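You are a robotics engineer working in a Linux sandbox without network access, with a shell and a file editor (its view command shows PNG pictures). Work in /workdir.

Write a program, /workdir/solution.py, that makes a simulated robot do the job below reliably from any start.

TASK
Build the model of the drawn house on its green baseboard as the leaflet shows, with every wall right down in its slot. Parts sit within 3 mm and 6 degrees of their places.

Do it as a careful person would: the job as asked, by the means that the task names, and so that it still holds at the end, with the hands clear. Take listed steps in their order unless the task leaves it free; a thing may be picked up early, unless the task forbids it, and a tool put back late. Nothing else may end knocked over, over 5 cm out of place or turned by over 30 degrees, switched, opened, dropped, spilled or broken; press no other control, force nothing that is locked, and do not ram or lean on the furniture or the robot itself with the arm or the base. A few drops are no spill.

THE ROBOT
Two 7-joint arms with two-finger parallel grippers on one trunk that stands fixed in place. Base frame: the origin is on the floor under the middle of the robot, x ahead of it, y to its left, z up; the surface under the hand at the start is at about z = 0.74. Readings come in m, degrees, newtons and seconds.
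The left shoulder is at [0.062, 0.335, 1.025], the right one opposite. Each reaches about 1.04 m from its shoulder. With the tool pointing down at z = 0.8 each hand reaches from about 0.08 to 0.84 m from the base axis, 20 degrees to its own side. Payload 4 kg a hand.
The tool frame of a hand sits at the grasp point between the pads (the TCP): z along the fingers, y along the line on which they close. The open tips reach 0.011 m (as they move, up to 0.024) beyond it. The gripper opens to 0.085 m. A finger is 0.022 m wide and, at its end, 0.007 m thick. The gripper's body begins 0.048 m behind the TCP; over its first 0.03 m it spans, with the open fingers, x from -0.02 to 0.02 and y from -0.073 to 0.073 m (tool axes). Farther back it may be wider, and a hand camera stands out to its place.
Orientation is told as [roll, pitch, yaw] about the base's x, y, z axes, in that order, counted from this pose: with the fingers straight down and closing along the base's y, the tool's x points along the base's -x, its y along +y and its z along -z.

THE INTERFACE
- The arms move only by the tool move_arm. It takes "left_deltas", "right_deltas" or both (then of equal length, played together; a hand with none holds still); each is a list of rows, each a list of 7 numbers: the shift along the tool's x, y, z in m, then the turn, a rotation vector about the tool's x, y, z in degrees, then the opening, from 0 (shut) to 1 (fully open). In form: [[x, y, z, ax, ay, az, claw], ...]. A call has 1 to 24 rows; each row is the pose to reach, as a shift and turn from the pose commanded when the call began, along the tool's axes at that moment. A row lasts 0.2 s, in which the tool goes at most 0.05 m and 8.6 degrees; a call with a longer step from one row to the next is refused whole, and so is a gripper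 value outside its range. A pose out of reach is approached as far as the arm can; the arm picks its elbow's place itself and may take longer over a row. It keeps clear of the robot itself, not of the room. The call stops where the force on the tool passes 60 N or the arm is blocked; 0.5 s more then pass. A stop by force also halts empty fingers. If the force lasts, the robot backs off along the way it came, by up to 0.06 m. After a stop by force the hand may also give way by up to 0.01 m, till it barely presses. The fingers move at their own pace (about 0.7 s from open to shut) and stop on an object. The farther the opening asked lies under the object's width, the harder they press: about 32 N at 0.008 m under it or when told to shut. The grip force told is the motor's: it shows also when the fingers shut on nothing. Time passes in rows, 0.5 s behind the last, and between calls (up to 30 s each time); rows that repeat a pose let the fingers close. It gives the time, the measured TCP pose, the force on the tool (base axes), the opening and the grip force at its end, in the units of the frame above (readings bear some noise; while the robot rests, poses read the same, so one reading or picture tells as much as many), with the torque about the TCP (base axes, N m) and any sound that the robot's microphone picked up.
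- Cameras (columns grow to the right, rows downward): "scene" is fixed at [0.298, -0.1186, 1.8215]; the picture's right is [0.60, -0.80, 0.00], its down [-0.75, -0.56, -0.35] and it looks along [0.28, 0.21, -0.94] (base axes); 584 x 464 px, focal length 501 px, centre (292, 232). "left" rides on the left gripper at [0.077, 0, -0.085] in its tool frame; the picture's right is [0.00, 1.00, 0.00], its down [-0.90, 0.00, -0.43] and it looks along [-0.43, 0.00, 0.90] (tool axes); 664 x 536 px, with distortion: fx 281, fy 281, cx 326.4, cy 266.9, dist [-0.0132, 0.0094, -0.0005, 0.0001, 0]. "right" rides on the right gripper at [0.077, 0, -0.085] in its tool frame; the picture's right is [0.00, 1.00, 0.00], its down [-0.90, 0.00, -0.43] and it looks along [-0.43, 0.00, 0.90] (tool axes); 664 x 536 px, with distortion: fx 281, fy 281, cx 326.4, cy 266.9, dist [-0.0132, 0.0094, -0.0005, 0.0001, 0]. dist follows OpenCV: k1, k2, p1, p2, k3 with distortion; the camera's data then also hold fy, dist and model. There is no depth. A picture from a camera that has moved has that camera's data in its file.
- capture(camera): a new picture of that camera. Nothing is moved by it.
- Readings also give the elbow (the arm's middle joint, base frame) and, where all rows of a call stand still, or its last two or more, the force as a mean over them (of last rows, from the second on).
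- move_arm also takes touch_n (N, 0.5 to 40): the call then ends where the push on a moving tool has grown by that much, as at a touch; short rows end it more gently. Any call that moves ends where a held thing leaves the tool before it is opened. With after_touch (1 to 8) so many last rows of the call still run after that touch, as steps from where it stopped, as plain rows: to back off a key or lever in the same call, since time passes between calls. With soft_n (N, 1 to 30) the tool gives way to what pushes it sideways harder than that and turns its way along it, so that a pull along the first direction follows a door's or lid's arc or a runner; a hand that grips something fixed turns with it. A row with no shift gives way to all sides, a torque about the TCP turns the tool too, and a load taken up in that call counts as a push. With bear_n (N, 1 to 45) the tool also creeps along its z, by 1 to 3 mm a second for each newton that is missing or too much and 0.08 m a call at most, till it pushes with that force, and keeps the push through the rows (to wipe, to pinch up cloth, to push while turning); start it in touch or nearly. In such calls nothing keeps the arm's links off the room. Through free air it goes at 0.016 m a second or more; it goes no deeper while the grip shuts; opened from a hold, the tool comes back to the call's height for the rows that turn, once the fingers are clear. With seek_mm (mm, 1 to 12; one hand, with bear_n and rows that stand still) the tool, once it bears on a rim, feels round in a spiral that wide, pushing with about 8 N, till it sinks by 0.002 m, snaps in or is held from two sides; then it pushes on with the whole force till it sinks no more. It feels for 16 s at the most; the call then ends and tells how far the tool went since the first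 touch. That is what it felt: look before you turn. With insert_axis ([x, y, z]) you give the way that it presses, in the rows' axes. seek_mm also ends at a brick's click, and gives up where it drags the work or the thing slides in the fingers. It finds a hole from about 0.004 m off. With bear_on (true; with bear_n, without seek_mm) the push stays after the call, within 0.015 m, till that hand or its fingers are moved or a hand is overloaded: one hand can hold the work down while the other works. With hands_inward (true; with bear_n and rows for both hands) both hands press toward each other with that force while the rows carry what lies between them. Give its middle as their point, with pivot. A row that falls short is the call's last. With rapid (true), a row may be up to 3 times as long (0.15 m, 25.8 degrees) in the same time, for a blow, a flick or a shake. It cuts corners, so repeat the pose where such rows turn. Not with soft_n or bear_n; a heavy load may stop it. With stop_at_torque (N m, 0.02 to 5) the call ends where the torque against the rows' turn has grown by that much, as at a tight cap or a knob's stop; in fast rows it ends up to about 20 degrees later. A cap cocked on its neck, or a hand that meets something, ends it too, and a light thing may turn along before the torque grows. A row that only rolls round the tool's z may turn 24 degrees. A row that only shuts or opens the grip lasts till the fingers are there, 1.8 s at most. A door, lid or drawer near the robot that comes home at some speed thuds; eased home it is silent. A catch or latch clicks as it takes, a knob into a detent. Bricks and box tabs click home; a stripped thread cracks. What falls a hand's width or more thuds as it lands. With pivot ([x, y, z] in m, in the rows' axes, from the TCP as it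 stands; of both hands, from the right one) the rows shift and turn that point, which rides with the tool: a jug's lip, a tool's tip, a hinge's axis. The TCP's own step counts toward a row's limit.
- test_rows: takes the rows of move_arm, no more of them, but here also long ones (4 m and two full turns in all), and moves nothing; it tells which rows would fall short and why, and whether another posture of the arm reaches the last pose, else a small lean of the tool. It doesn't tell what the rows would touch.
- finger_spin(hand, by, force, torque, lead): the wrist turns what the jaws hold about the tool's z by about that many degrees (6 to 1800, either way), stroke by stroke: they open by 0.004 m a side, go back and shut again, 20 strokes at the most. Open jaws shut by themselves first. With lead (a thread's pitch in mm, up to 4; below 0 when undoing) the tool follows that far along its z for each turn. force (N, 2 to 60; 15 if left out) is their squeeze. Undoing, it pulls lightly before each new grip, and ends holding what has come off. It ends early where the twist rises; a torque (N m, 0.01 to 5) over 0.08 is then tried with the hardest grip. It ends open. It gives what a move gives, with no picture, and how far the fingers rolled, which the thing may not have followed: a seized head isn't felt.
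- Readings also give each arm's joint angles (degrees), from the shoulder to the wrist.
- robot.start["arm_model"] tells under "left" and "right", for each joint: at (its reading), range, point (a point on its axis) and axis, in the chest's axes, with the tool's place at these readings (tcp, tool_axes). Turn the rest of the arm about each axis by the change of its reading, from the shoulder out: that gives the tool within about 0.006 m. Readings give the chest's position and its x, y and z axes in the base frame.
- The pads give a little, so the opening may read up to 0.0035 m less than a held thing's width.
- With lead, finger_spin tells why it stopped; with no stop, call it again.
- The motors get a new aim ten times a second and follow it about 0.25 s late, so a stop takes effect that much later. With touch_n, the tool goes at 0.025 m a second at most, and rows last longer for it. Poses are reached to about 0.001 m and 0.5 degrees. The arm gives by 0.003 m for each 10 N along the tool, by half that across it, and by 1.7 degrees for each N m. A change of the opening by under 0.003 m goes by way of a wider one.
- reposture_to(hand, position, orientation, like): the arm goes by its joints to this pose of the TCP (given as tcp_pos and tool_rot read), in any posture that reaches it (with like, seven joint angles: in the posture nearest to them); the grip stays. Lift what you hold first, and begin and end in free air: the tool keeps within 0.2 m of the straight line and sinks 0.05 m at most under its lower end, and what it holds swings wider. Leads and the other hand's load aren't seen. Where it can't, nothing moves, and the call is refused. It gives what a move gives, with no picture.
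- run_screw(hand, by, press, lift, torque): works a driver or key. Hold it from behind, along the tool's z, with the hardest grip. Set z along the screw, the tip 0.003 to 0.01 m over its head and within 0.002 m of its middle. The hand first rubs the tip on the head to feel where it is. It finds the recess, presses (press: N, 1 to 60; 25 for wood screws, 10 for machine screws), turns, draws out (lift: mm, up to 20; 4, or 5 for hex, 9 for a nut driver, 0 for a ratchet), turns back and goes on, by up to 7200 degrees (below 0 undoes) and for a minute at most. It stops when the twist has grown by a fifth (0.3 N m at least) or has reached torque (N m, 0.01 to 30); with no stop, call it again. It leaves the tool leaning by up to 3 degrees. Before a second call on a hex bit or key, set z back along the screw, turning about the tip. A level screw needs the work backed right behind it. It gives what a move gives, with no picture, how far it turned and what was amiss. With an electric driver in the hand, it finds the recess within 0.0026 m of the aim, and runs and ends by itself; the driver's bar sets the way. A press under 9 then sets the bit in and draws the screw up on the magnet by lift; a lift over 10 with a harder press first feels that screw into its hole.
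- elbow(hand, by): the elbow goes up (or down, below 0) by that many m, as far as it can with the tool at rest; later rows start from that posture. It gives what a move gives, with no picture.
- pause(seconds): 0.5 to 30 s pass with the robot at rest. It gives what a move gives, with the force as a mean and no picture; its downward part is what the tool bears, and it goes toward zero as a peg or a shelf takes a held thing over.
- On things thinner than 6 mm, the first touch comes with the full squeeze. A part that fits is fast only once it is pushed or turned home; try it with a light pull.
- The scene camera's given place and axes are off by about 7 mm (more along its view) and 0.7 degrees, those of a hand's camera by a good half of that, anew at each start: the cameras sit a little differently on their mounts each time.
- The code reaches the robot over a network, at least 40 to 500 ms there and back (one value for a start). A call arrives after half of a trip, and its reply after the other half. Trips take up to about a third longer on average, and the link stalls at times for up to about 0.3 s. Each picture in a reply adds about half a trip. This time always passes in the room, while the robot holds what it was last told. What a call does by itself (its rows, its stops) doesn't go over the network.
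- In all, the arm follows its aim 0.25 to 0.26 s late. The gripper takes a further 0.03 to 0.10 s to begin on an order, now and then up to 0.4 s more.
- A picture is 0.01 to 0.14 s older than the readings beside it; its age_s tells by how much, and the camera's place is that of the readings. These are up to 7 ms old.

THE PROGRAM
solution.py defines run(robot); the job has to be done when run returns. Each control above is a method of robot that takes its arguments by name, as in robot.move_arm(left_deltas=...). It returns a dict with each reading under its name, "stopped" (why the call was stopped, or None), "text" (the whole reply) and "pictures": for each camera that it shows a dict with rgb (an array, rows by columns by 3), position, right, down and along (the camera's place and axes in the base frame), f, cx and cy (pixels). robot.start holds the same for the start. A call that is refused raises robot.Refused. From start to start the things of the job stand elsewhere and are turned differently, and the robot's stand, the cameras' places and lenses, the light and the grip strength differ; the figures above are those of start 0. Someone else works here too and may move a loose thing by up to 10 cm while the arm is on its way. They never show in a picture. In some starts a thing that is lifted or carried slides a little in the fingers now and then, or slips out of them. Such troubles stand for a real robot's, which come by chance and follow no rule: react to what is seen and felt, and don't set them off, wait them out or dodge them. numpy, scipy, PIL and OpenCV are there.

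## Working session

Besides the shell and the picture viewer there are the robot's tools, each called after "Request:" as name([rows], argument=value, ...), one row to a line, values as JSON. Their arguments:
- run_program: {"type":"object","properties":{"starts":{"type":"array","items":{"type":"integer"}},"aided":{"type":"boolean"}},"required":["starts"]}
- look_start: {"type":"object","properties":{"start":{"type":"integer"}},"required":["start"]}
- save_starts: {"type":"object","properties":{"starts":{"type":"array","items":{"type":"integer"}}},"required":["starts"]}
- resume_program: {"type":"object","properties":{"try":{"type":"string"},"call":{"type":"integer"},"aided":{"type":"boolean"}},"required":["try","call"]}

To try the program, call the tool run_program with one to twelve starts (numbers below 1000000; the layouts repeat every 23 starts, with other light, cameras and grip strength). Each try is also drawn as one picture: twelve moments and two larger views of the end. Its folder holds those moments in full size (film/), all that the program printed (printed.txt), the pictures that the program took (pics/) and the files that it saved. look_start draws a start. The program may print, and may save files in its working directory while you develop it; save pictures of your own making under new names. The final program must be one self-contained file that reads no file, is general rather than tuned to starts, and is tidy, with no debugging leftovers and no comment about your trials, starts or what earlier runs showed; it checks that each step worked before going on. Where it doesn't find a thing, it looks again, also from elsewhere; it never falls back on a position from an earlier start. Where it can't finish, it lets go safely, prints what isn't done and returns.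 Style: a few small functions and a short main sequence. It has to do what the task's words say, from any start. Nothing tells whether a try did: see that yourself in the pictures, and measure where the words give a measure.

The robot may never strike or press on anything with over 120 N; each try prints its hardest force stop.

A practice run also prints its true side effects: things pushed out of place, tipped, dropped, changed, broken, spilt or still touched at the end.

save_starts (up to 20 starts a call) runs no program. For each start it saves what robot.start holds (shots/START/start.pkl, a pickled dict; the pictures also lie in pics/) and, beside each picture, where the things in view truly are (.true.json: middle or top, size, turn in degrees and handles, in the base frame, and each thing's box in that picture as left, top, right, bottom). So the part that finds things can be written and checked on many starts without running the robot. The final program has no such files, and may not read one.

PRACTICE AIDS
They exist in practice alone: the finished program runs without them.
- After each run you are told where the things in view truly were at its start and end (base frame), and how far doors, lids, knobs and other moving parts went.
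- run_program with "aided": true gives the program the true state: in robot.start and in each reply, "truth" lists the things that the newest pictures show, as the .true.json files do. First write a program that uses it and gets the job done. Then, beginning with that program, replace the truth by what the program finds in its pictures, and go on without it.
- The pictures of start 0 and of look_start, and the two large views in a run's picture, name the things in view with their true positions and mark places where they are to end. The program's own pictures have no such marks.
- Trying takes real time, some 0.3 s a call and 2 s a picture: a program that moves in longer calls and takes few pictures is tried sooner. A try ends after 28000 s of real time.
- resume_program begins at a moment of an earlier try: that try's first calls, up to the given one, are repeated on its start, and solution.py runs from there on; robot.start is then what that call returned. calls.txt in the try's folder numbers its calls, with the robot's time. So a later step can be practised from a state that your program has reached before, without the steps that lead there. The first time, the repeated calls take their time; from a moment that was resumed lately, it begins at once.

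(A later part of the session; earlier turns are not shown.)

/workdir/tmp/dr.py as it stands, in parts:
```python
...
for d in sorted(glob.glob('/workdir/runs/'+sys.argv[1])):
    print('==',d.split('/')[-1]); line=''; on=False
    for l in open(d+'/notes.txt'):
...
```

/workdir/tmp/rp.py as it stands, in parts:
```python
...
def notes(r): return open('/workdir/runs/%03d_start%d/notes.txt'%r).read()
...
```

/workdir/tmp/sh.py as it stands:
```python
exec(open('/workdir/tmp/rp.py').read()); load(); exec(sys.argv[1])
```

View /workdir/tmp/a.png

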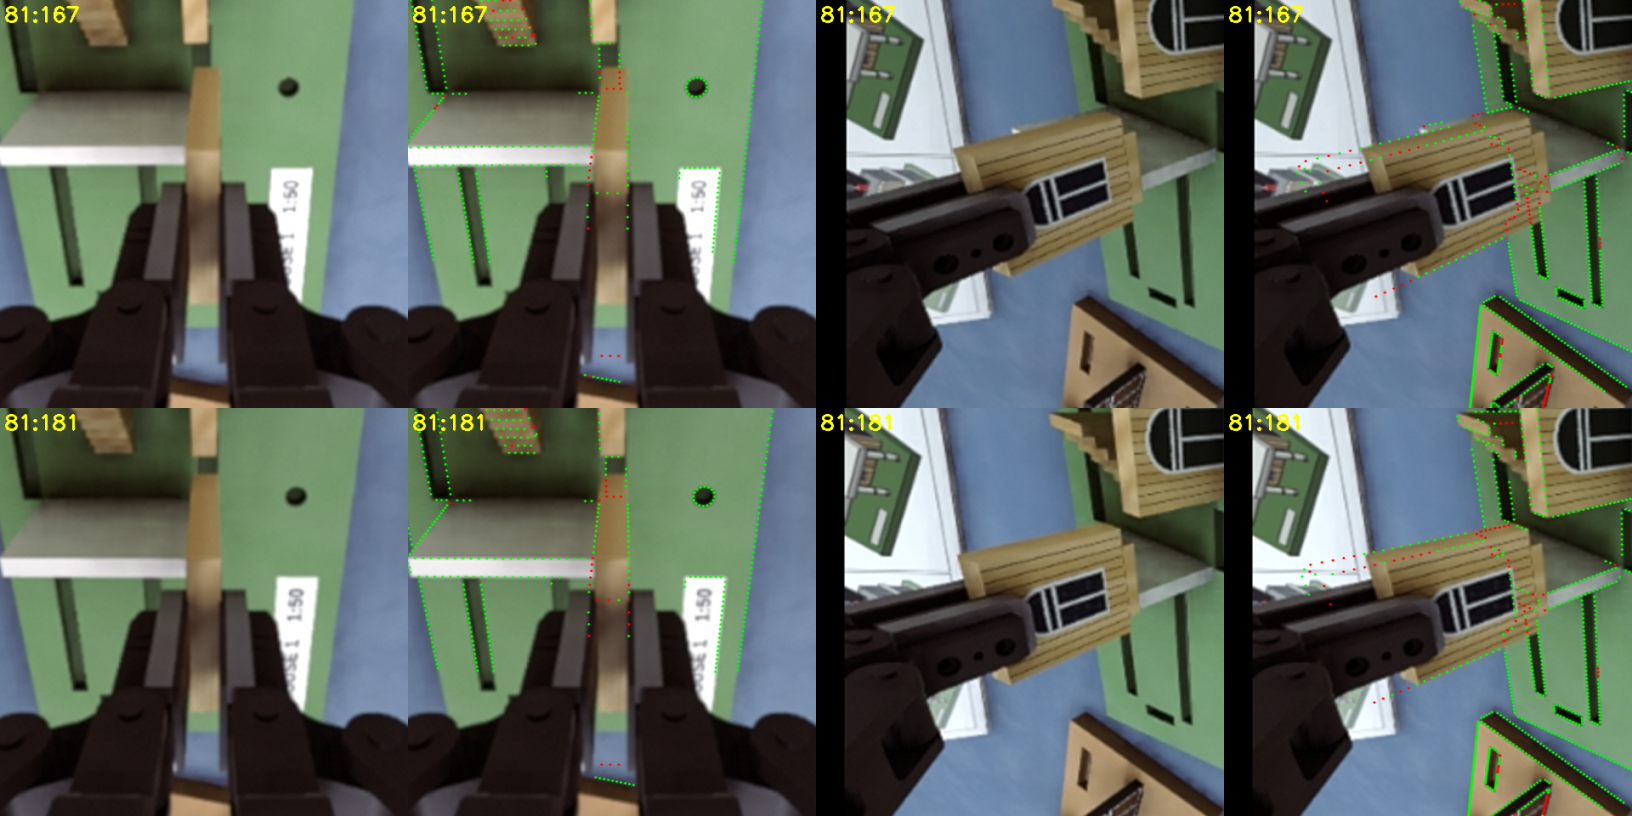

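```bash
cd /workdir && python - <<'EOF'
import glob,re
for f in sorted(glob.glob('runs/01[2-9]*/notes.txt')):
    for l in open(f):
        m=re.match(r' *(\d+) measure (\D*) ([\d.]+) \[[^\]]*\] slip \[([^\]]*)\] gap (.*)',l)
        if m:
            s=[float(x) for x in m[4].split()]
            if (max(map(abs,s[:3]))>3.2 or max(map(abs,s[3:]))>3.5 or float(m[3])<0.6) and not('019_start81' in f and int(m[1])>170): print(f[5:16],m[1],m[2],m[3],[round(x,1) for x in s],m[5])
EOF
```

```text
012_start23 152 long plain wall 0.90 [1.0, 0.4, -6.5, 0.1, -0.8, 0.1] 8.00
012_start23 234 left column 0.58 [-0.1, 0.4, 0.3, -1.0, 0.4, 0.0] 14.60
012_start24 232 left column 0.49 [0.2, 1.2, -0.0, 1.7, -0.4, 0.0] 14.30
012_start24 235 left column 0.59 [-1.2, -2.5, -1.5, -1.2, 0.7, -0.0] 14.30
012_start25 265 right column 0.54 [0.1, -0.2, -0.6, -0.4, -0.1, -0.0] 14.60
012_start25 269 right column 0.56 [-0.0, 2.9, -1.8, 1.4, 0.1, 0.0] 14.60
012_start26 251 right column 0.55 [-0.2, -0.2, 1.2, -0.7, 0.5, 0.0] 14.30
012_start26 254 right column 0.57 [0.4, 1.1, -1.8, -0.1, 0.4, 0.0] 14.30
012_start30 241 left column 0.58 [-1.1, -1.1, -1.0, -1.5, 1.2, -0.0] 14.80
012_start30 244 left column 0.53 [-0.6, -0.7, 1.1, 0.2, -0.1, -0.0] 14.80
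012_start30 265 right column 0.56 [-0.5, -0.8, -0.6, -0.9, 0.5, 0.0] 14.90
012_start30 268 right column 0.45 [-0.5, -1.0, 0.4, -0.7, 0.4, 0.0] 14.90
012_start30 272 right column 0.55 [0.9, 4.4, -2.1, 2.8, -0.6, 0.1] 14.90
012_start30 465 wing roof 0.88 [-0.2, 2.4, 3.5, 8.9, 0.3, 0.9] 36.00
012_start33 277 left column 0.58 [0.4, -0.7, -1.0, -1.4, -1.7, 0.0] 14.40
012_start33 349 wing deck 0.59 [-0.1, -0.6, -0.3, -1.3, 0.2, 0.1] 56.40
012_start35 162 arched window wall 0.86 [-1.0, -0.1, -5.7, -0.1, 0.7, -0.1] 8.00
012_start35 201 wing end wall 0.87 [-0.5, -0.1, -4.1, -0.0, 0.1, -0.6] 8.10
012_start35 330 porch deck 0.93 [-0.7, 0.0, -6.6, -0.1, -0.1, -0.4] 24.00
012_start35 370 short upper wall 0.91 [-0.0, 1.2, -6.9, 0.7, -0.0, 0.2] 70.10
012_start35 392 long boarded wall 0.91 [-2.7, -0.2, -5.2, -0.1, 1.9, -0.4] 8.20
012_start39 266 left column 0.57 [-0.9, -2.5, -1.4, -1.1, 0.5, -0.0] 14.50
012_start39 433 long upper wall 0.77 [0.3, 0.1, -3.5, 0.5, -1.1, 0.2] 8.00
013_start48 54 staircase 0.71 [-3.4, 0.3, -0.2, 0.2, -0.3, -0.1] 16.10
013_start48 499 right column 0.56 [0.3, -0.1, -1.6, -1.8, -0.2, -0.0] 14.50
013_start54 505 left column 0.57 [0.1, 1.1, -1.8, -0.4, -0.1, 0.0] 14.10
013_start59 196 tall glazed wall 0.89 [-0.0, -2.1, -3.7, -0.3, 0.1, -0.1] 70.30
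013_start61 203 short plain wall 0.94 [0.2, -0.1, -5.1, -0.1, -0.1, -0.0] 8.20
013_start61 414 wing window wall 0.85 [1.7, 0.1, -4.1, -0.1, 0.6, -0.1] 8.10
013_start61 453 left column 0.68 [-0.2, -0.2, -3.6, 1.7, 1.4, -0.0] 14.30
016_start70 478 wing end wall 0.77 [0.0, -1.0, -3.2, -1.4, 0.1, 0.0] 34.10
016_start70 581 right column 0.59 [0.1, -0.0, 0.2, -0.1, -0.0, 0.0] 14.40
016_start71 234 left column 0.56 [-0.2, -1.1, -1.3, 0.3, 0.1, -0.0] 14.60
016_start72 361 left column 0.56 [-0.5, -0.5, 0.0, -0.5, 0.5, -0.0] 14.30
016_start73 248 wing back wall 0.95 [0.6, 0.5, -3.7, 0.2, 0.1, -0.1] 8.00
016_start73 462 low glazed wall 0.82 [-1.9, 0.2, 3.6, 0.3, 0.3, -0.2] 7.80
016_start73 575 long upper wall 0.87 [-4.0, 0.2, -1.5, -0.0, 3.6, -0.2] 8.00
016_start74 248 wing window wall 0.66 [0.2, -0.2, -4.5, -0.1, 0.1, -0.1] 7.90
016_start74 251 wing window wall 0.94 [-0.3, 0.0, -6.6, 0.1, 0.2, -0.0] 7.90
016_start74 270 wing back wall 0.87 [0.3, -0.3, -4.7, -0.2, 0.1, -0.2] 8.20
016_start75 441 left column 0.67 [1.0, 4.8, 2.5, 4.0, -0.8, -0.2] 14.70
016_start75 453 left column 0.64 [0.3, -7.2, 3.4, -2.5, -0.1, 0.1] 11.90
016_start76 110 tall glazed wall 0.74 [2.6, 0.1, -4.6, 0.3, -1.7, -0.1] 7.80
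016_start76 280 wing back wall 0.95 [0.6, -0.2, -6.6, -0.1, -0.2, -0.0] 7.80
016_start77 81 tall glazed wall 0.83 [-1.3, -0.1, -5.8, -0.0, 0.3, -0.1] 8.10
018_start70 177 right column 0.55 [0.2, 0.2, 0.5, -0.1, -0.2, 0.0] 14.60
019_start86 440 wing window wall 0.84 [-0.0, -0.0, -4.6, -0.2, -0.2, 0.1] 8.20
019_start86 517 left column 0.56 [-0.1, -1.0, 0.3, -5.2, 0.2, -0.0] 11.80
019_start86 540 left column 0.48 [-0.0, 0.9, -0.7, 1.2, -0.2, -0.1] 14.90
019_start86 544 left column 0.50 [-0.3, -0.7, -0.3, -0.6, 0.3, 0.0] 14.90
019_start86 549 left column 0.51 [-0.3, -4.7, 1.1, -4.1, 0.3, 0.1] 14.90
019_start86 699 right column 0.56 [-0.5, -0.3, 2.3, -0.6, 0.3, -0.0] 14.60
019_start86 702 right column 0.57 [-0.4, -0.0, -2.4, 0.4, 0.3, 0.1] 14.60
019_start86 903 wing storey 0.90 [0.8, 0.4, -3.9, 0.2, -0.7, 0.3] 52.20
019_start87 146 arched door wall 0.93 [2.1, 0.1, -6.9, 0.2, -2.3, -0.1] 7.80
019_start87 390 right column 0.59 [1.3, 6.6, 4.3, 3.1, -1.1, -0.3] 15.10
019_start87 397 right column 0.57 [-0.5, -1.8, -0.1, -1.4, 0.3, 0.1] 15.10
019_start88 119 tall glazed wall 0.85 [-5.0, 1.2, 0.8, 0.5, 1.6, -2.3] 61.50
019_start89 457 right column 0.57 [-0.2, 0.7, -0.8, 1.2, 0.4, 0.0] 13.70
019_start89 464 right column 0.59 [1.2, -3.3, -0.6, -2.4, -0.8, 0.0] 13.70
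019_start90 123 short plain wall 0.93 [0.8, -0.1, -8.1, 0.0, 0.4, -0.0] 8.10
019_start90 254 wing end wall 0.90 [0.6, -0.1, -3.4, 0.1, 0.1, -0.1] 8.10
019_start90 397 wing deck 0.83 [0.4, -0.1, -4.3, 0.2, -1.4, -0.1] 14.00
019_start91 458 wing deck 0.58 [0.0, -0.0, -0.1, 0.1, -0.0, -0.0] 13.70
```

```bash
cd /workdir && python tmp/sh.py "
show([((19,86),540,'left column'),((19,86),702,'right column'),((19,89),457,'right column'),((19,87),397,'right column')],half=60,cols=4,scale=0.85)"
```

```text
(no output)
```

View /workdir/tmp/a.png

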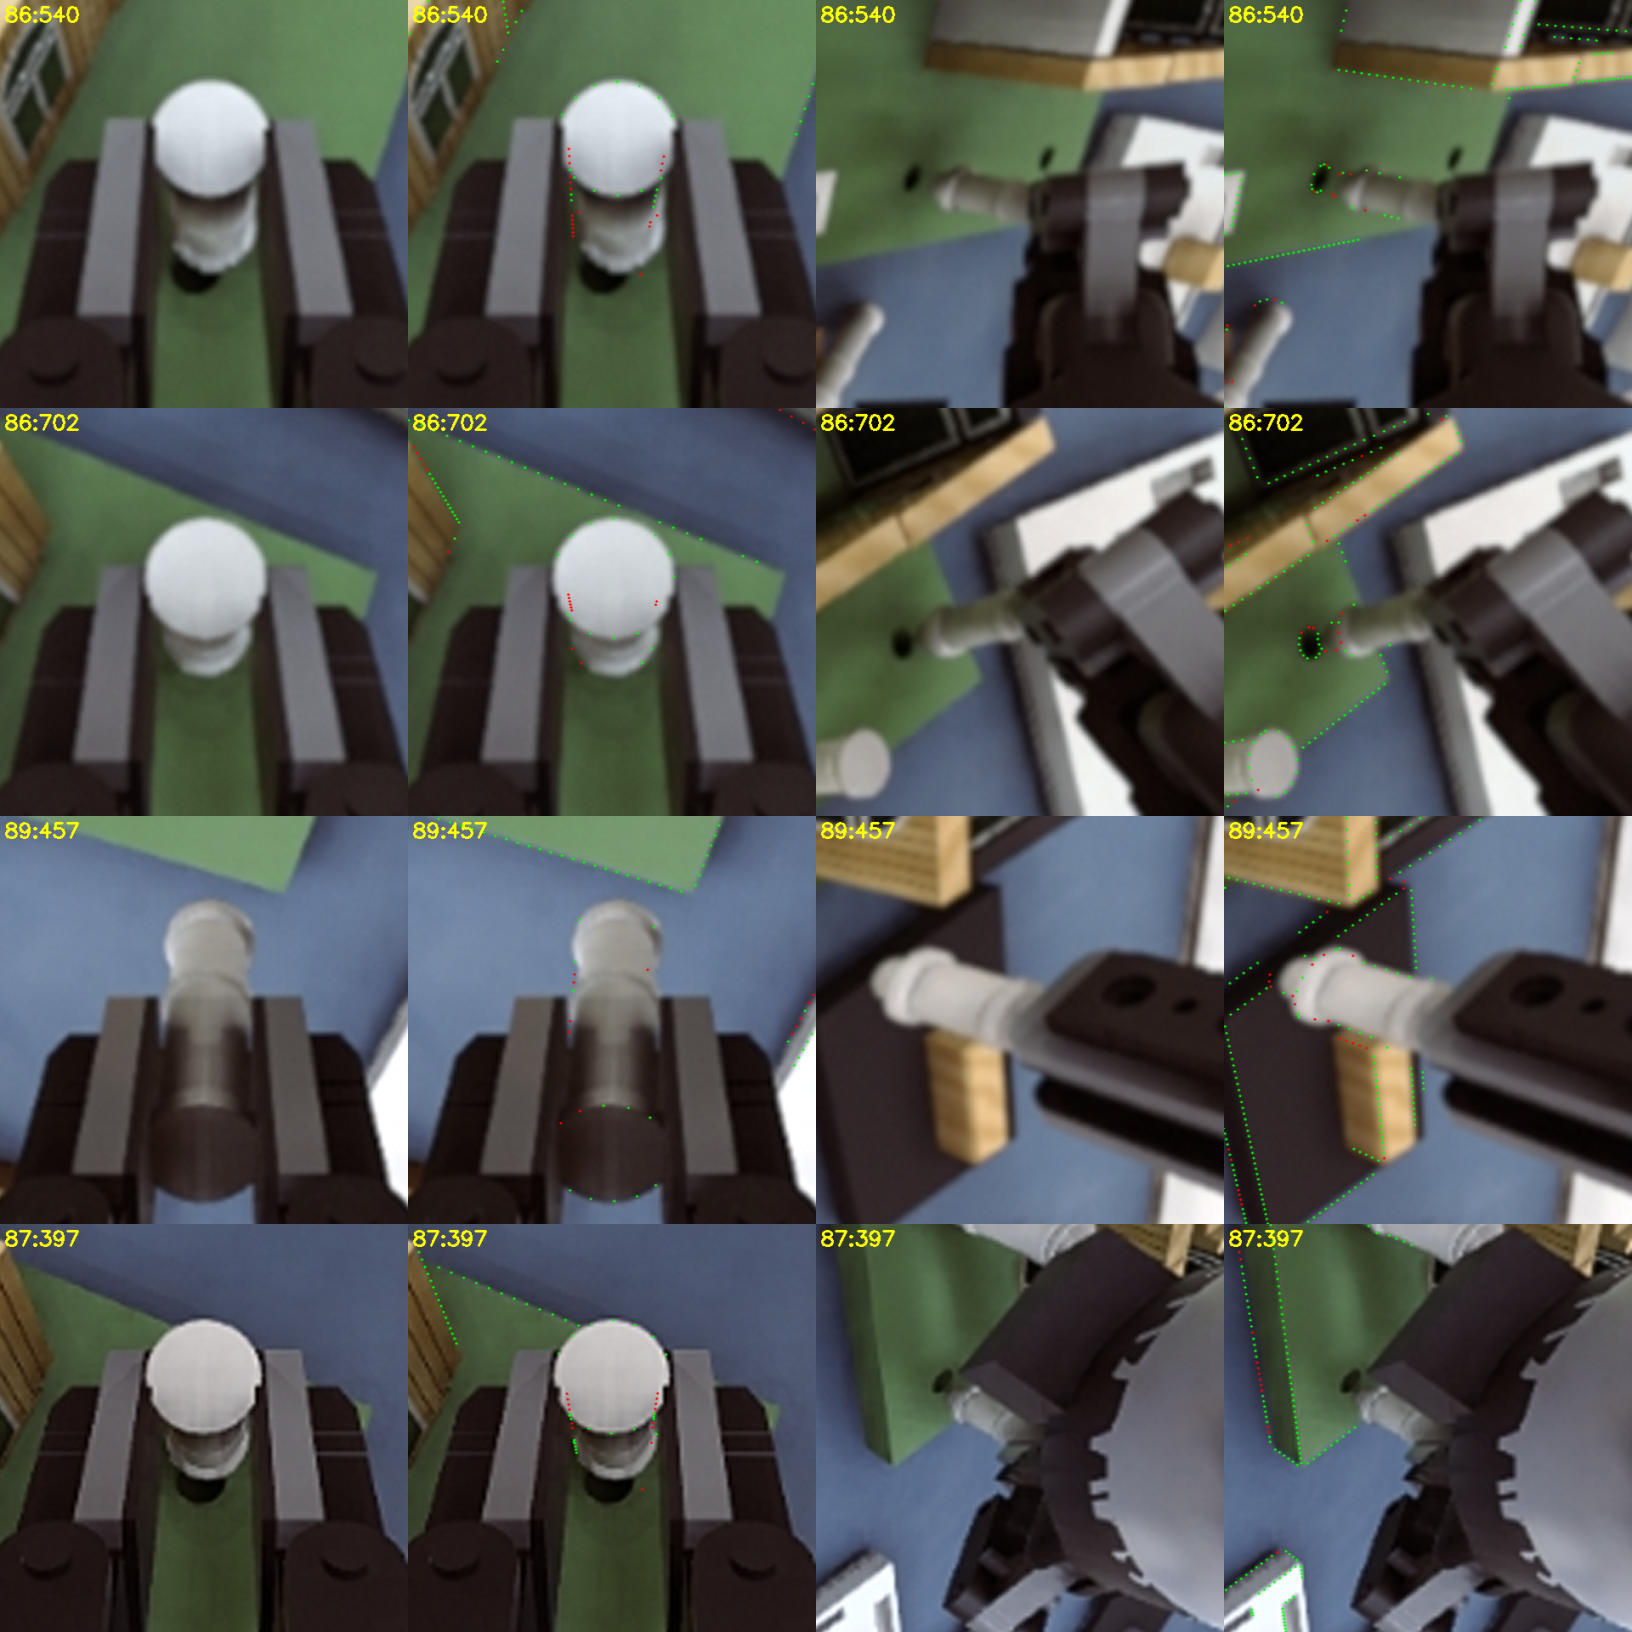

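```bash
cd /workdir && sed -i "s|^    print('==',d.split('/')\[-1\])|    if not glob.glob(d+'/notes.txt'): continue\n    print('==',d.split('/')[-1])|" tmp/dr.py tmp/sum.py && cat > tmp/st.py <<'EOF'
import glob,re,collections,sys
C=collections.defaultdict(list)
for f in sorted(glob.glob('runs/'+sys.argv[1]+'/notes.txt')):
    cur=None
    for l in open(f):
        w=l.split()
        if len(w)<2: continue
        if w[1]=='plan':
            m=re.search(r'plan (.*) (left|right) w (\S+) final (\S+) cost (\S+) lean (\S+)',l); cur=[f[5:8]+'_'+f.split('start')[1].split('/')[0]+':'+w[0],0,float(m[6])]
            if m[4]=='True': C[m[1]].append(cur)
        elif w[1]=='down' and cur: cur[1]+=1
for n,v in C.items(): print(n,len(v),[f'{a}x{b}/{c:.0f}' for a,b,c in v if b>1])
EOF
python tmp/st.py "01[2-9]*"; python tmp/dr.py "019*" | cut -c1-450
```

```text
staircase 45 ['019_88:50x2/15']
tall glazed wall 44 ['013_59:186x2/8', '016_70:121x2/15']
short plain wall 40 ['013_49:145x2/45']
arched door wall 37 ['012_32:103x2/22', '019_81:128x2/15']
arched window wall 46 ['019_81:212x11/0', '019_89:144x2/1']
long plain wall 41 ['019_91:170x2/0']
wing end wall 39 ['012_25:162x2/8', '012_33:182x2/15']
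wing window wall 37 ['019_86:428x2/0']
wing back wall 37 ['012_25:207x2/22', '012_39:229x2/38', '016_72:327x2/0', '019_90:284x2/0']
left column 37 ['012_30:230x2/0', '013_48:465x2/0', '016_73:287x2/1', '016_75:429x3/38', '019_86:526x3/38', '019_89:423x2/39', '019_90:339x2/12']
right column 30 ['012_25:251x2/8', '012_30:254x2/8', '019_87:378x2/45', '019_89:446x2/0', '019_91:388x2/7']
wing deck 45 ['012_33:332x3/15']
porch deck 30 []
low glazed wall 27 []
short upper wall 25 ['012_32:356x2/22']
long boarded wall 26 []
long upper wall 22 ['012_26:391x2/8']
wing storey 20 []
wing roof 21 []
main roof 20 []
== 019_start81
 <150 the left tool went since the first touch: [-0.0036, -0.0018, -0.0006] > OK
 !!168 the arched window wall met something on its way down !!175 the arched window wall met something on its way down !!182 the arched window wall met something on its way down !!189 the arched window wall met something on its way down !!196 the arched window wall met something on its way down !!203 the arched window wall met something on its way down !!210 the arched window wall met something on its way down <225 the left tool went since the fi
== 019_start82
98: 111spw1.32(801,172,755) 119spw1.41(801,172,755) L70via L70 OK
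226: 239wew1.20(739,212,744) 247wew1.19(739,212,744) L61via L34 OK
298: 311www.76(605,174,759) 319www.92(604,174,760) rev:aww.74 R61via R61via L8 OK
391: 405wbw1.28(744,117,790) 413wbw1.35(744,117,790) L8 OK
485: 499wd.84(743,51,823) 507wd.87(743,50,823) L56 OK
539: 552pd1.09(693,1,818) 561pd1.33(693,1,818) rev:tgw.38 561tgw.15 R24via <570 left hand out of reach, approached as far as the arm can: row 22 (row > !!570 the left arm was stopped on its way R24via <574 left hand out of reach, approached as far as the arm can: row 2 (row 2> !!574 the left arm was stopped on its way R24via <578 left hand out of reach, approached as far as the arm can: row 2 (row 2> !!578 the left arm was stopped on its way R24v
796: 810mr.82(681,-127,747) 818mr.79(681,-127,746) R24 OK
== 019_start84
51: 64s.44(659,-147,767) 72s.69(659,-139,773) R16 OK
178: 191lpw1.05(630,112,752) 199lpw.99(630,112,753) rev:wew.24 199wew1.12(567,180,758) DRAG(166,0) 215lpw.75(680,107,745) 223lpw.70(680,107,745) DRAG(86,0) 238lpw.95(759,107,744) 246lpw.91(759,107,744) R61via L8 OK
397: 410rc.58(625,-232,762) 418rc.67(625,-232,762) DRAG(-123,-26) 434rc1.11(574,-204,748) 442rc1.22(574,-204,748) DRAG(-13,33) 459rc.90(570,-193,747) 467rc1.00(570,-193,747) DRAG(-56,-4) 482rc1.15(519,-197,747) 490rc1.18(519,-197,747) DRAG(-36,3) 505rc1.24(489,-193,747) 513rc1.15(489,-193,748) R15 OK
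545: 558wd.93(660,0,817) 567wd1.21(660,0,818) R14 OK
638: 651suw.90(647,314,766) 659suw.83(647,314,765) rev:luw.17 659luw.77(655,309,758) L70 OK
757: 770ws1.10(666,2,854) 779ws1.49(666,2,854) R52 OK
== 019_start86
52: 65s1.02(596,-51,777) 73s1.04(596,-51,778) R16 OK
101: 114tgw.29 122tgw.18 130tgw.15 138tgw.74(467,97,751) 146tgw.87(467,97,752) rev:lc.32 rev:rc.17 146lc1.31(485,43,755) 146rc1.05(529,-2,758) R70 OK
176: 189spw1.14(675,-7,783) 198spw.80(675,-6,783) R8 OK
245: 259aww1.23(514,167,744) 267aww1.05(513,168,744) L61via R46via L8 OK
338: 352lpw1.02(724,-45,790) 360lpw1.32(724,-45,790) R8 OK
388: 401wew1.25(638,182,786) 409wew1.21(638,182,787) L8 OK
485: 498lc1.17(571,-17,765) 507lc1.29(571,-17,765) R15via R15 <546 the right tool went since the first touch: [0.001, 0.0005, -0.0034] [0> <551 the right tool went since the first touch: [-0.0009, 0.0018, -0.007] |> !!552 the left column slipped out of the fingers 565lc.89(626,3,765) 574lc.90(626,3,766) DRAG(-13,-125) 590lc.85(620,-23,766) 598lc.94(621,-23,766) DRAG(-40,-161) 614lc.99(626,-78,765) 622lc.77(626,-78,765) DRAG(-6,-56) 637lc1.00(631,
766: 779lgw.56(720,160,760) 787lgw.60(719,160,760) L70via R70 OK
925: 939wr.81(684,57,874) 947wr.81(685,57,874) L16 OK
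== 019_start87
 !!54 the staircase met something on its way down 68s.54(714,-111,769) 76s.62(713,-111,769) OK
185: 198lpw.83(755,-6,763) 206lpw.89(755,-5,762) L61via R8 OK
337: 350rc1.18(640,-229,748) 358rc1.15(639,-229,748) R15via R15 <399 the right tool went since the first touch: [0.0042, 0.0025, -0.0132] |> OK
418: 431wd.85(727,-45,823) 439wd.98(728,-45,823) rev:wbw.84 R14via
== 019_start88
 <70 the left tool went since the first touch: [-0.0034, -0.0031, 0.0] [2.4> OK
85: 98tgw.78(553,182,756) 106tgw.88(553,181,756) rev:rc.35 106rc.12 R61via R70 OK
278: 291wbw.86(767,380,765) 299wbw.90(767,380,765) rev:lgw.23 299lgw.42(806,344,758) L61via <306 heard: thud | stopped in row 7 (left hand): the held thing left the to> !!306 the left arm was stopped on its way 319wbw.85(746,443,765) 327wbw.92(746,443,765) rev:suw.22 rev:luw.16 327suw.46(846,468,758) 327luw.65(798,468,762) L61via L61via R8via L8 OK
 441rc.08 449rc.18 457rc.08 465rc.02 473rc.01 482rc.00 490rc.05 498rc.21 506rc.03 !!506 cannot find the right column 516rc.13 524rc.06 532rc.07 540rc.03 548rc-0.00 557rc.00 565rc.05 573rc.26 581rc.17 !!581 cannot find the right column 591rc.10 599rc.20 607rc.21 615rc.02 623rc.01 632rc.02 640rc.14 648rc.25 656rc.13 !!656 cannot find the right column 666rc.08 674rc.18 682rc.09 690rc.02 698rc-0.00 707rc.01 715rc.08 723rc.26 731rc.15 !!731 cannot fin
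== 019_start89
 !!142 the arched window wall met something on its way down OK
189: 203wew.98(725,70,760) 211wew.77(725,70,760) rev:lgw.62 L34via R34 OK
282: 295wbw.71(745,71,754) 304wbw.81(745,71,755) rev:lgw.24 304lgw.70(761,136,758) DRAG(-126,9) 320wbw.94(625,73,756) 328wbw.97(625,73,755) L61via R8 OK
377: 390lc.10 398lc.18 406lc.34 415lc.86(449,32,749) 423lc1.17(449,31,748) L15 OK
 rev:wd.77 OK
== 019_start90
53: 66s.54(671,-8,770) 74s.52(671,-8,770) R16 OK
141: 155adw1.12(700,-132,744) 163adw1.06(700,-132,744) R61via L57 OK
 rev:tgw.74 OK
318: 331lc1.10(594,16,785) 339lc1.02(594,16,785) rev:aww.90 L15 OK
 rev:aww.86 OK
477: 490lbw1.17(512,279,758) 498lbw1.21(511,279,758) L55via <505 stopped in row 7 (left hand): the held thing left the tool; the comman> !!505 the left arm was stopped on its way 518lbw1.11(505,263,758) 526lbw1.05(505,263,758) L55via R8 OK
626: 640wr.82(626,-2,882) 649wr1.15(626,-2,882) L16 OK
== 019_start91
71: 84tgw1.08(597,125,772) 92tgw1.12(597,125,772) L8 OK
 <190 the left tool went since the first touch: [-0.0005, 0.0001, -0.0055] |> OK
245: 259wbw1.28(637,-98,790) 267wbw1.31(636,-98,790) R8 OK
295: 308lc.67(748,-40,765) 316lc.67(746,-41,766) L15via L15 OK
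367: 380rc1.32(720,87,791) 388rc1.19(720,87,790) L15 OK
423: 437wd.82(728,-176,786) 445wd.85(728,-176,786) R14 OK
498: 511lgw1.16(686,173,783) 519lgw1.00(686,173,784) L8 OK
547: 560suw1.13(666,-1,854) 569suw1.27(666,-1,854) R8 OK
597: 610lbw1.11(626,199,780) 618lbw1.36(626,199,781) L8via L8 OK
```

```bash
cd /workdir && grep -B3 "stopped on its way" runs/019_start86/notes.txt | cut -c1-260; awk '$1>=561 && $1<=592' runs/019_start82/notes.txt | cut -c1-420; for x in 88:299:306 90:498:505; do IFS=: read s a b <<< $x; awk -v a=$a -v b=$b '$1>=a && $1<=b' runs/019_start$s/notes.txt | cut -c1-220; done; awk '$1>=439 && $1<=470' runs/019_start87/notes.txt | grep -v relocate | cut -c1-200
```

```text
  96 relocate tall glazed wall 0.89 [61.04 -74.71 6.92 -0.20 -0.33 0.47]
  99 at grip [-0.36 -0.09 0.15 -0.06 -0.03 -0.10] 8.00
 101    >> 302.60 stopped in row 17 (left hand): the held thing left the tool; the commanded pose is now the measured one [-1.70 -0.80 -0.90]
 101 MISHAP the left arm was stopped on its way
--
 240 relocate arched window wall 0.88 [60.73 -124.95 7.14 0.09 0.36 0.07]
 243 at grip [0.05 0.45 0.45 -0.09 -0.04 0.21] 8.00
 245    >> 758.50 heard: thud | stopped in row 10 (left hand): the held thing left the tool; the commanded pose is now the measured one [-2.20 -2.30 -1.00]
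 245 MISHAP the left arm was stopped on its way
--
 383 relocate wing end wall 0.90 [61.01 -25.06 6.91 0.05 -0.07 0.13]
 386 at grip [0.17 -0.65 0.03 0.05 -0.37 0.16] 8.10
 388    >> 1187.10 stopped in row 15 (left hand): the held thing left the tool; the commanded pose is now the measured one [-0.20 -0.60 -0.20]
 388 MISHAP the left arm was stopped on its way
 561 fallen porch deck 1.33 [693.06 1.00 817.91] [-0.14 -0.06 77.91] up [-0.00 -0.00 1.00]
 561 review tall glazed wall 0.38 [0.03 -0.05 0.01 1.14 -0.11 -0.25]
 561 fallen tall glazed wall 0.15 [845.64 12.73 766.46] [137.89 58.83 26.46] up [0.01 0.46 -0.89]
 561 plan porch deck right w 24 final False cost 0.89 lean 15.03 [792.00 -304.14 740.00 0.00 0.00 180.00]
 564 relocate porch deck 0.98 [689.27 1.07 807.26 0.01 0.04 -92.84]
 567 at grip [-1.14 -0.54 0.44 -0.31 -0.03 -0.43] 24.00
 570    >> 1570.80 left hand out of reach, approached as far as the arm can: row 22 (row 22: the arm would meet the other arm; short by 0.012 m and 1.0 degrees) [-0.20 -0.60 -1.60]
 570 MISHAP the left arm was stopped on its way
 572 plan porch deck right w 24 final False cost 0.37 lean 14.90 [792.00 -304.14 740.00 0.00 0.00 180.00]
 574    >> 1577.10 left hand out of reach, approached as far as the arm can: row 2 (row 2: the arm would meet the other arm; short by 0.006 m and 0.0 degrees) [0.00 0.20 -0.40]
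 574 MISHAP the left arm was stopped on its way
 576 plan porch deck right w 24 final False cost 0.37 lean 14.90 [792.00 -304.14 740.00 0.00 0.00 180.00]
 578    >> 1583.50 left hand out of reach, approached as far as the arm can: row 2 (row 2: the arm would meet the other arm; short by 0.006 m and 0.0 degrees) [-0.50 0.20 -0.40]
 578 MISHAP the left arm was stopped on its way
 580 plan porch deck right w 24 final False cost 0.37 lean 15.11 [792.00 -304.14 740.00 0.00 0.00 180.00]
 582    >> 1589.30 left hand out of reach, approached as far as the arm can: row 2 (row 2: the arm would meet the other arm; short by 0.006 m and 1.0 degrees) [-1.30 0.20 0.00]
 582 MISHAP the left arm was stopped on its way
 584 plan porch deck right w 24 final False cost 0.37 lean 14.90 [792.00 -304.14 740.00 0.00 0.00 180.00]
 588 measure porch deck 0.93 [-0.51 -0.19 120.28 -0.71 0.09 -0.15] slip [-0.49 -0.12 0.34 -0.37 0.08 -0.10] gap 24.00
 591 measure porch deck 0.95 [-0.02 -0.16 8.85 0.20 -0.03 -0.14] slip [-0.14 0.00 0.20 0.20 0.04 -0.00] gap 24.00
 592 down [-0.26 0.34 -0.05 0.12 0.13 0.32]
 299 fallen wing back wall 0.90 [767.13 379.99 764.97] [0.10 0.13 24.97] up [-0.08 0.99 -0.08]
 299 review low glazed wall 0.23 [0.10 -0.23 0.12 -4.71 1.38 -0.54]
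 299 fallen low glazed wall 0.42 [806.04 344.39 757.67] [27.40 0.65 17.67] up [-0.00 1.00 -0.01]
 299 plan wing back wall left w 61 final False cost 33.47 lean 12.89 [560.09 564.44 744.00 29.58 110.40 110.40]
 301 relocate wing back wall 0.70 [775.57 349.65 767.65 21.62 -125.66 -116.68]
 304 at grip [1.50 1.39 -1.73 0.16 -0.15 0.36] 60.90
 306    >> 962.80 heard: thud | stopped in row 7 (left hand): the held thing left the tool; the commanded pose is now the measured one [0.00 3.70 -0.30]
 306 MISHAP the left arm was stopped on its way
 498 fallen long boarded wall 1.21 [510.95 279.36 758.00] [-0.68 0.31 18.00] up [0.00 1.00 0.00]
 498 plan long boarded wall left w 55 final False cost 20.67 lean 37.50 [529.05 -70.46 792.00 -110.40 29.58 110.40]
 500 relocate long boarded wall 0.86 [531.28 259.58 758.00 41.43 -101.13 -101.13]
 503 at grip [0.33 0.11 -0.19 -0.40 0.30 0.13] 54.60
 505    >> 1526.00 stopped in row 7 (left hand): the held thing left the tool; the commanded pose is now the measured one [-0.30 -5.70 2.30]
 505 MISHAP the left arm was stopped on its way
 439 fallen wing deck 0.98 [727.52 -45.18 823.32] [0.40 0.01 83.32] up [-0.00 0.01 1.00]
 439 review wing back wall 0.84 [0.33 0.01 0.46 8.18 -0.56 0.61]
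 439 plan wing deck right w 14 final False cost 1.14 lean 7.71 [757.49 -306.01 740.00 0.00 0.00 180.00]
 444 at grip [0.64 0.18 -0.23 0.18 -0.20 0.28] 14.00
 449 measure wing deck 0.80 [2.44 0.50 93.73 0.09 0.32 0.28] slip [0.72 0.10 0.00 -0.17 0.28 0.09] gap 14.00
 452 measure wing deck 0.93 [-3.11 -1.82 6.93 -0.31 0.07 0.09] slip [-0.23 -0.13 -0.23 0.07 0.20 -0.16] gap 14.00
 453 down [0.38 1.16 0.10 0.20 0.08 -0.51]
 458 placed wing deck [0.42 0.94 0.00 0.00 0.00 -0.35]
 458 MISHAP no grip would take the wing back wall to its place
 460 MISHAP no grip would take the wing back wall to its place
 462 MISHAP no grip would take the wing back wall to its place
 464 MISHAP no grip would take the wing back wall to its place
 466 MISHAP no grip would take the wing back wall to its place
 468 MISHAP no grip would take the wing back wall to its place
 470 MISHAP no grip would take the wing back wall to its place
```

```bash
cd /workdir && python tmp/sh.py "
r=(19,82); L=rd(r)[0]
for i in (570,586):
    S=dict(snapat(r,564)); S['i']=i; b,p=offline_bench(r,S); R=L[i][2]
    for a in b.arms: print(i,a.name,a.pose[:3,3].round(),'z',a.pose[:3,2].round(2),'cam',(a.pose@LENS)[:3,3].round(),'elbow real',np.array(R[a.name+'_elbow'])*1000,'model',a.joints(a.pose)[0].round(),'wrist',a.joints(a.pose)[1].round())
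    D=cdist(b.arms[0].spheres(b.arms[0].pose),b.arms[1].spheres(b.arms[1].pose)); print(D.min(),np.unravel_index(D.argmin(),D.shape))
"; grep -h "meet the other" runs/01[2-9]*/notes.txt | wc -l;  grep -c "out of reach" runs/01[2-9]*/notes.txt | grep -v ":0"
```

```text
570 left [ 621. -197.  887.] z [ 0.45 -0.08 -0.89] cam [ 641. -147.  988.] elbow real [ 317.1   79.6 1248.9] model [ 288.   58. 1251.] wrist [ 482. -173. 1163.]
570 right [ 786. -326.  904.] z [ 0.26 -0.   -0.97] cam [ 839. -326. 1006.] elbow real [ 405.2 -246.6 1247.2] model [ 400. -328. 1273.] wrist [ 706. -326. 1203.]
178.341548705661 (np.int64(3), np.int64(1))
586 left [ 622. -208.  888.] z [ 0.46 -0.09 -0.89] cam [ 642. -157.  988.] elbow real [ 341.4   92.8 1226.9] model [ 288.   53. 1245.] wrist [ 481. -181. 1162.]
586 right [ 789. -326.  905.] z [ 0.26  0.01 -0.97] cam [ 841. -327. 1007.] elbow real [ 409.4 -244.7 1245.8] model [ 402. -329. 1271.] wrist [ 709. -328. 1204.]
172.87953475576626 (np.int64(3), np.int64(1))
6
runs/013_start48/notes.txt:15
runs/019_start82/notes.txt:4
```

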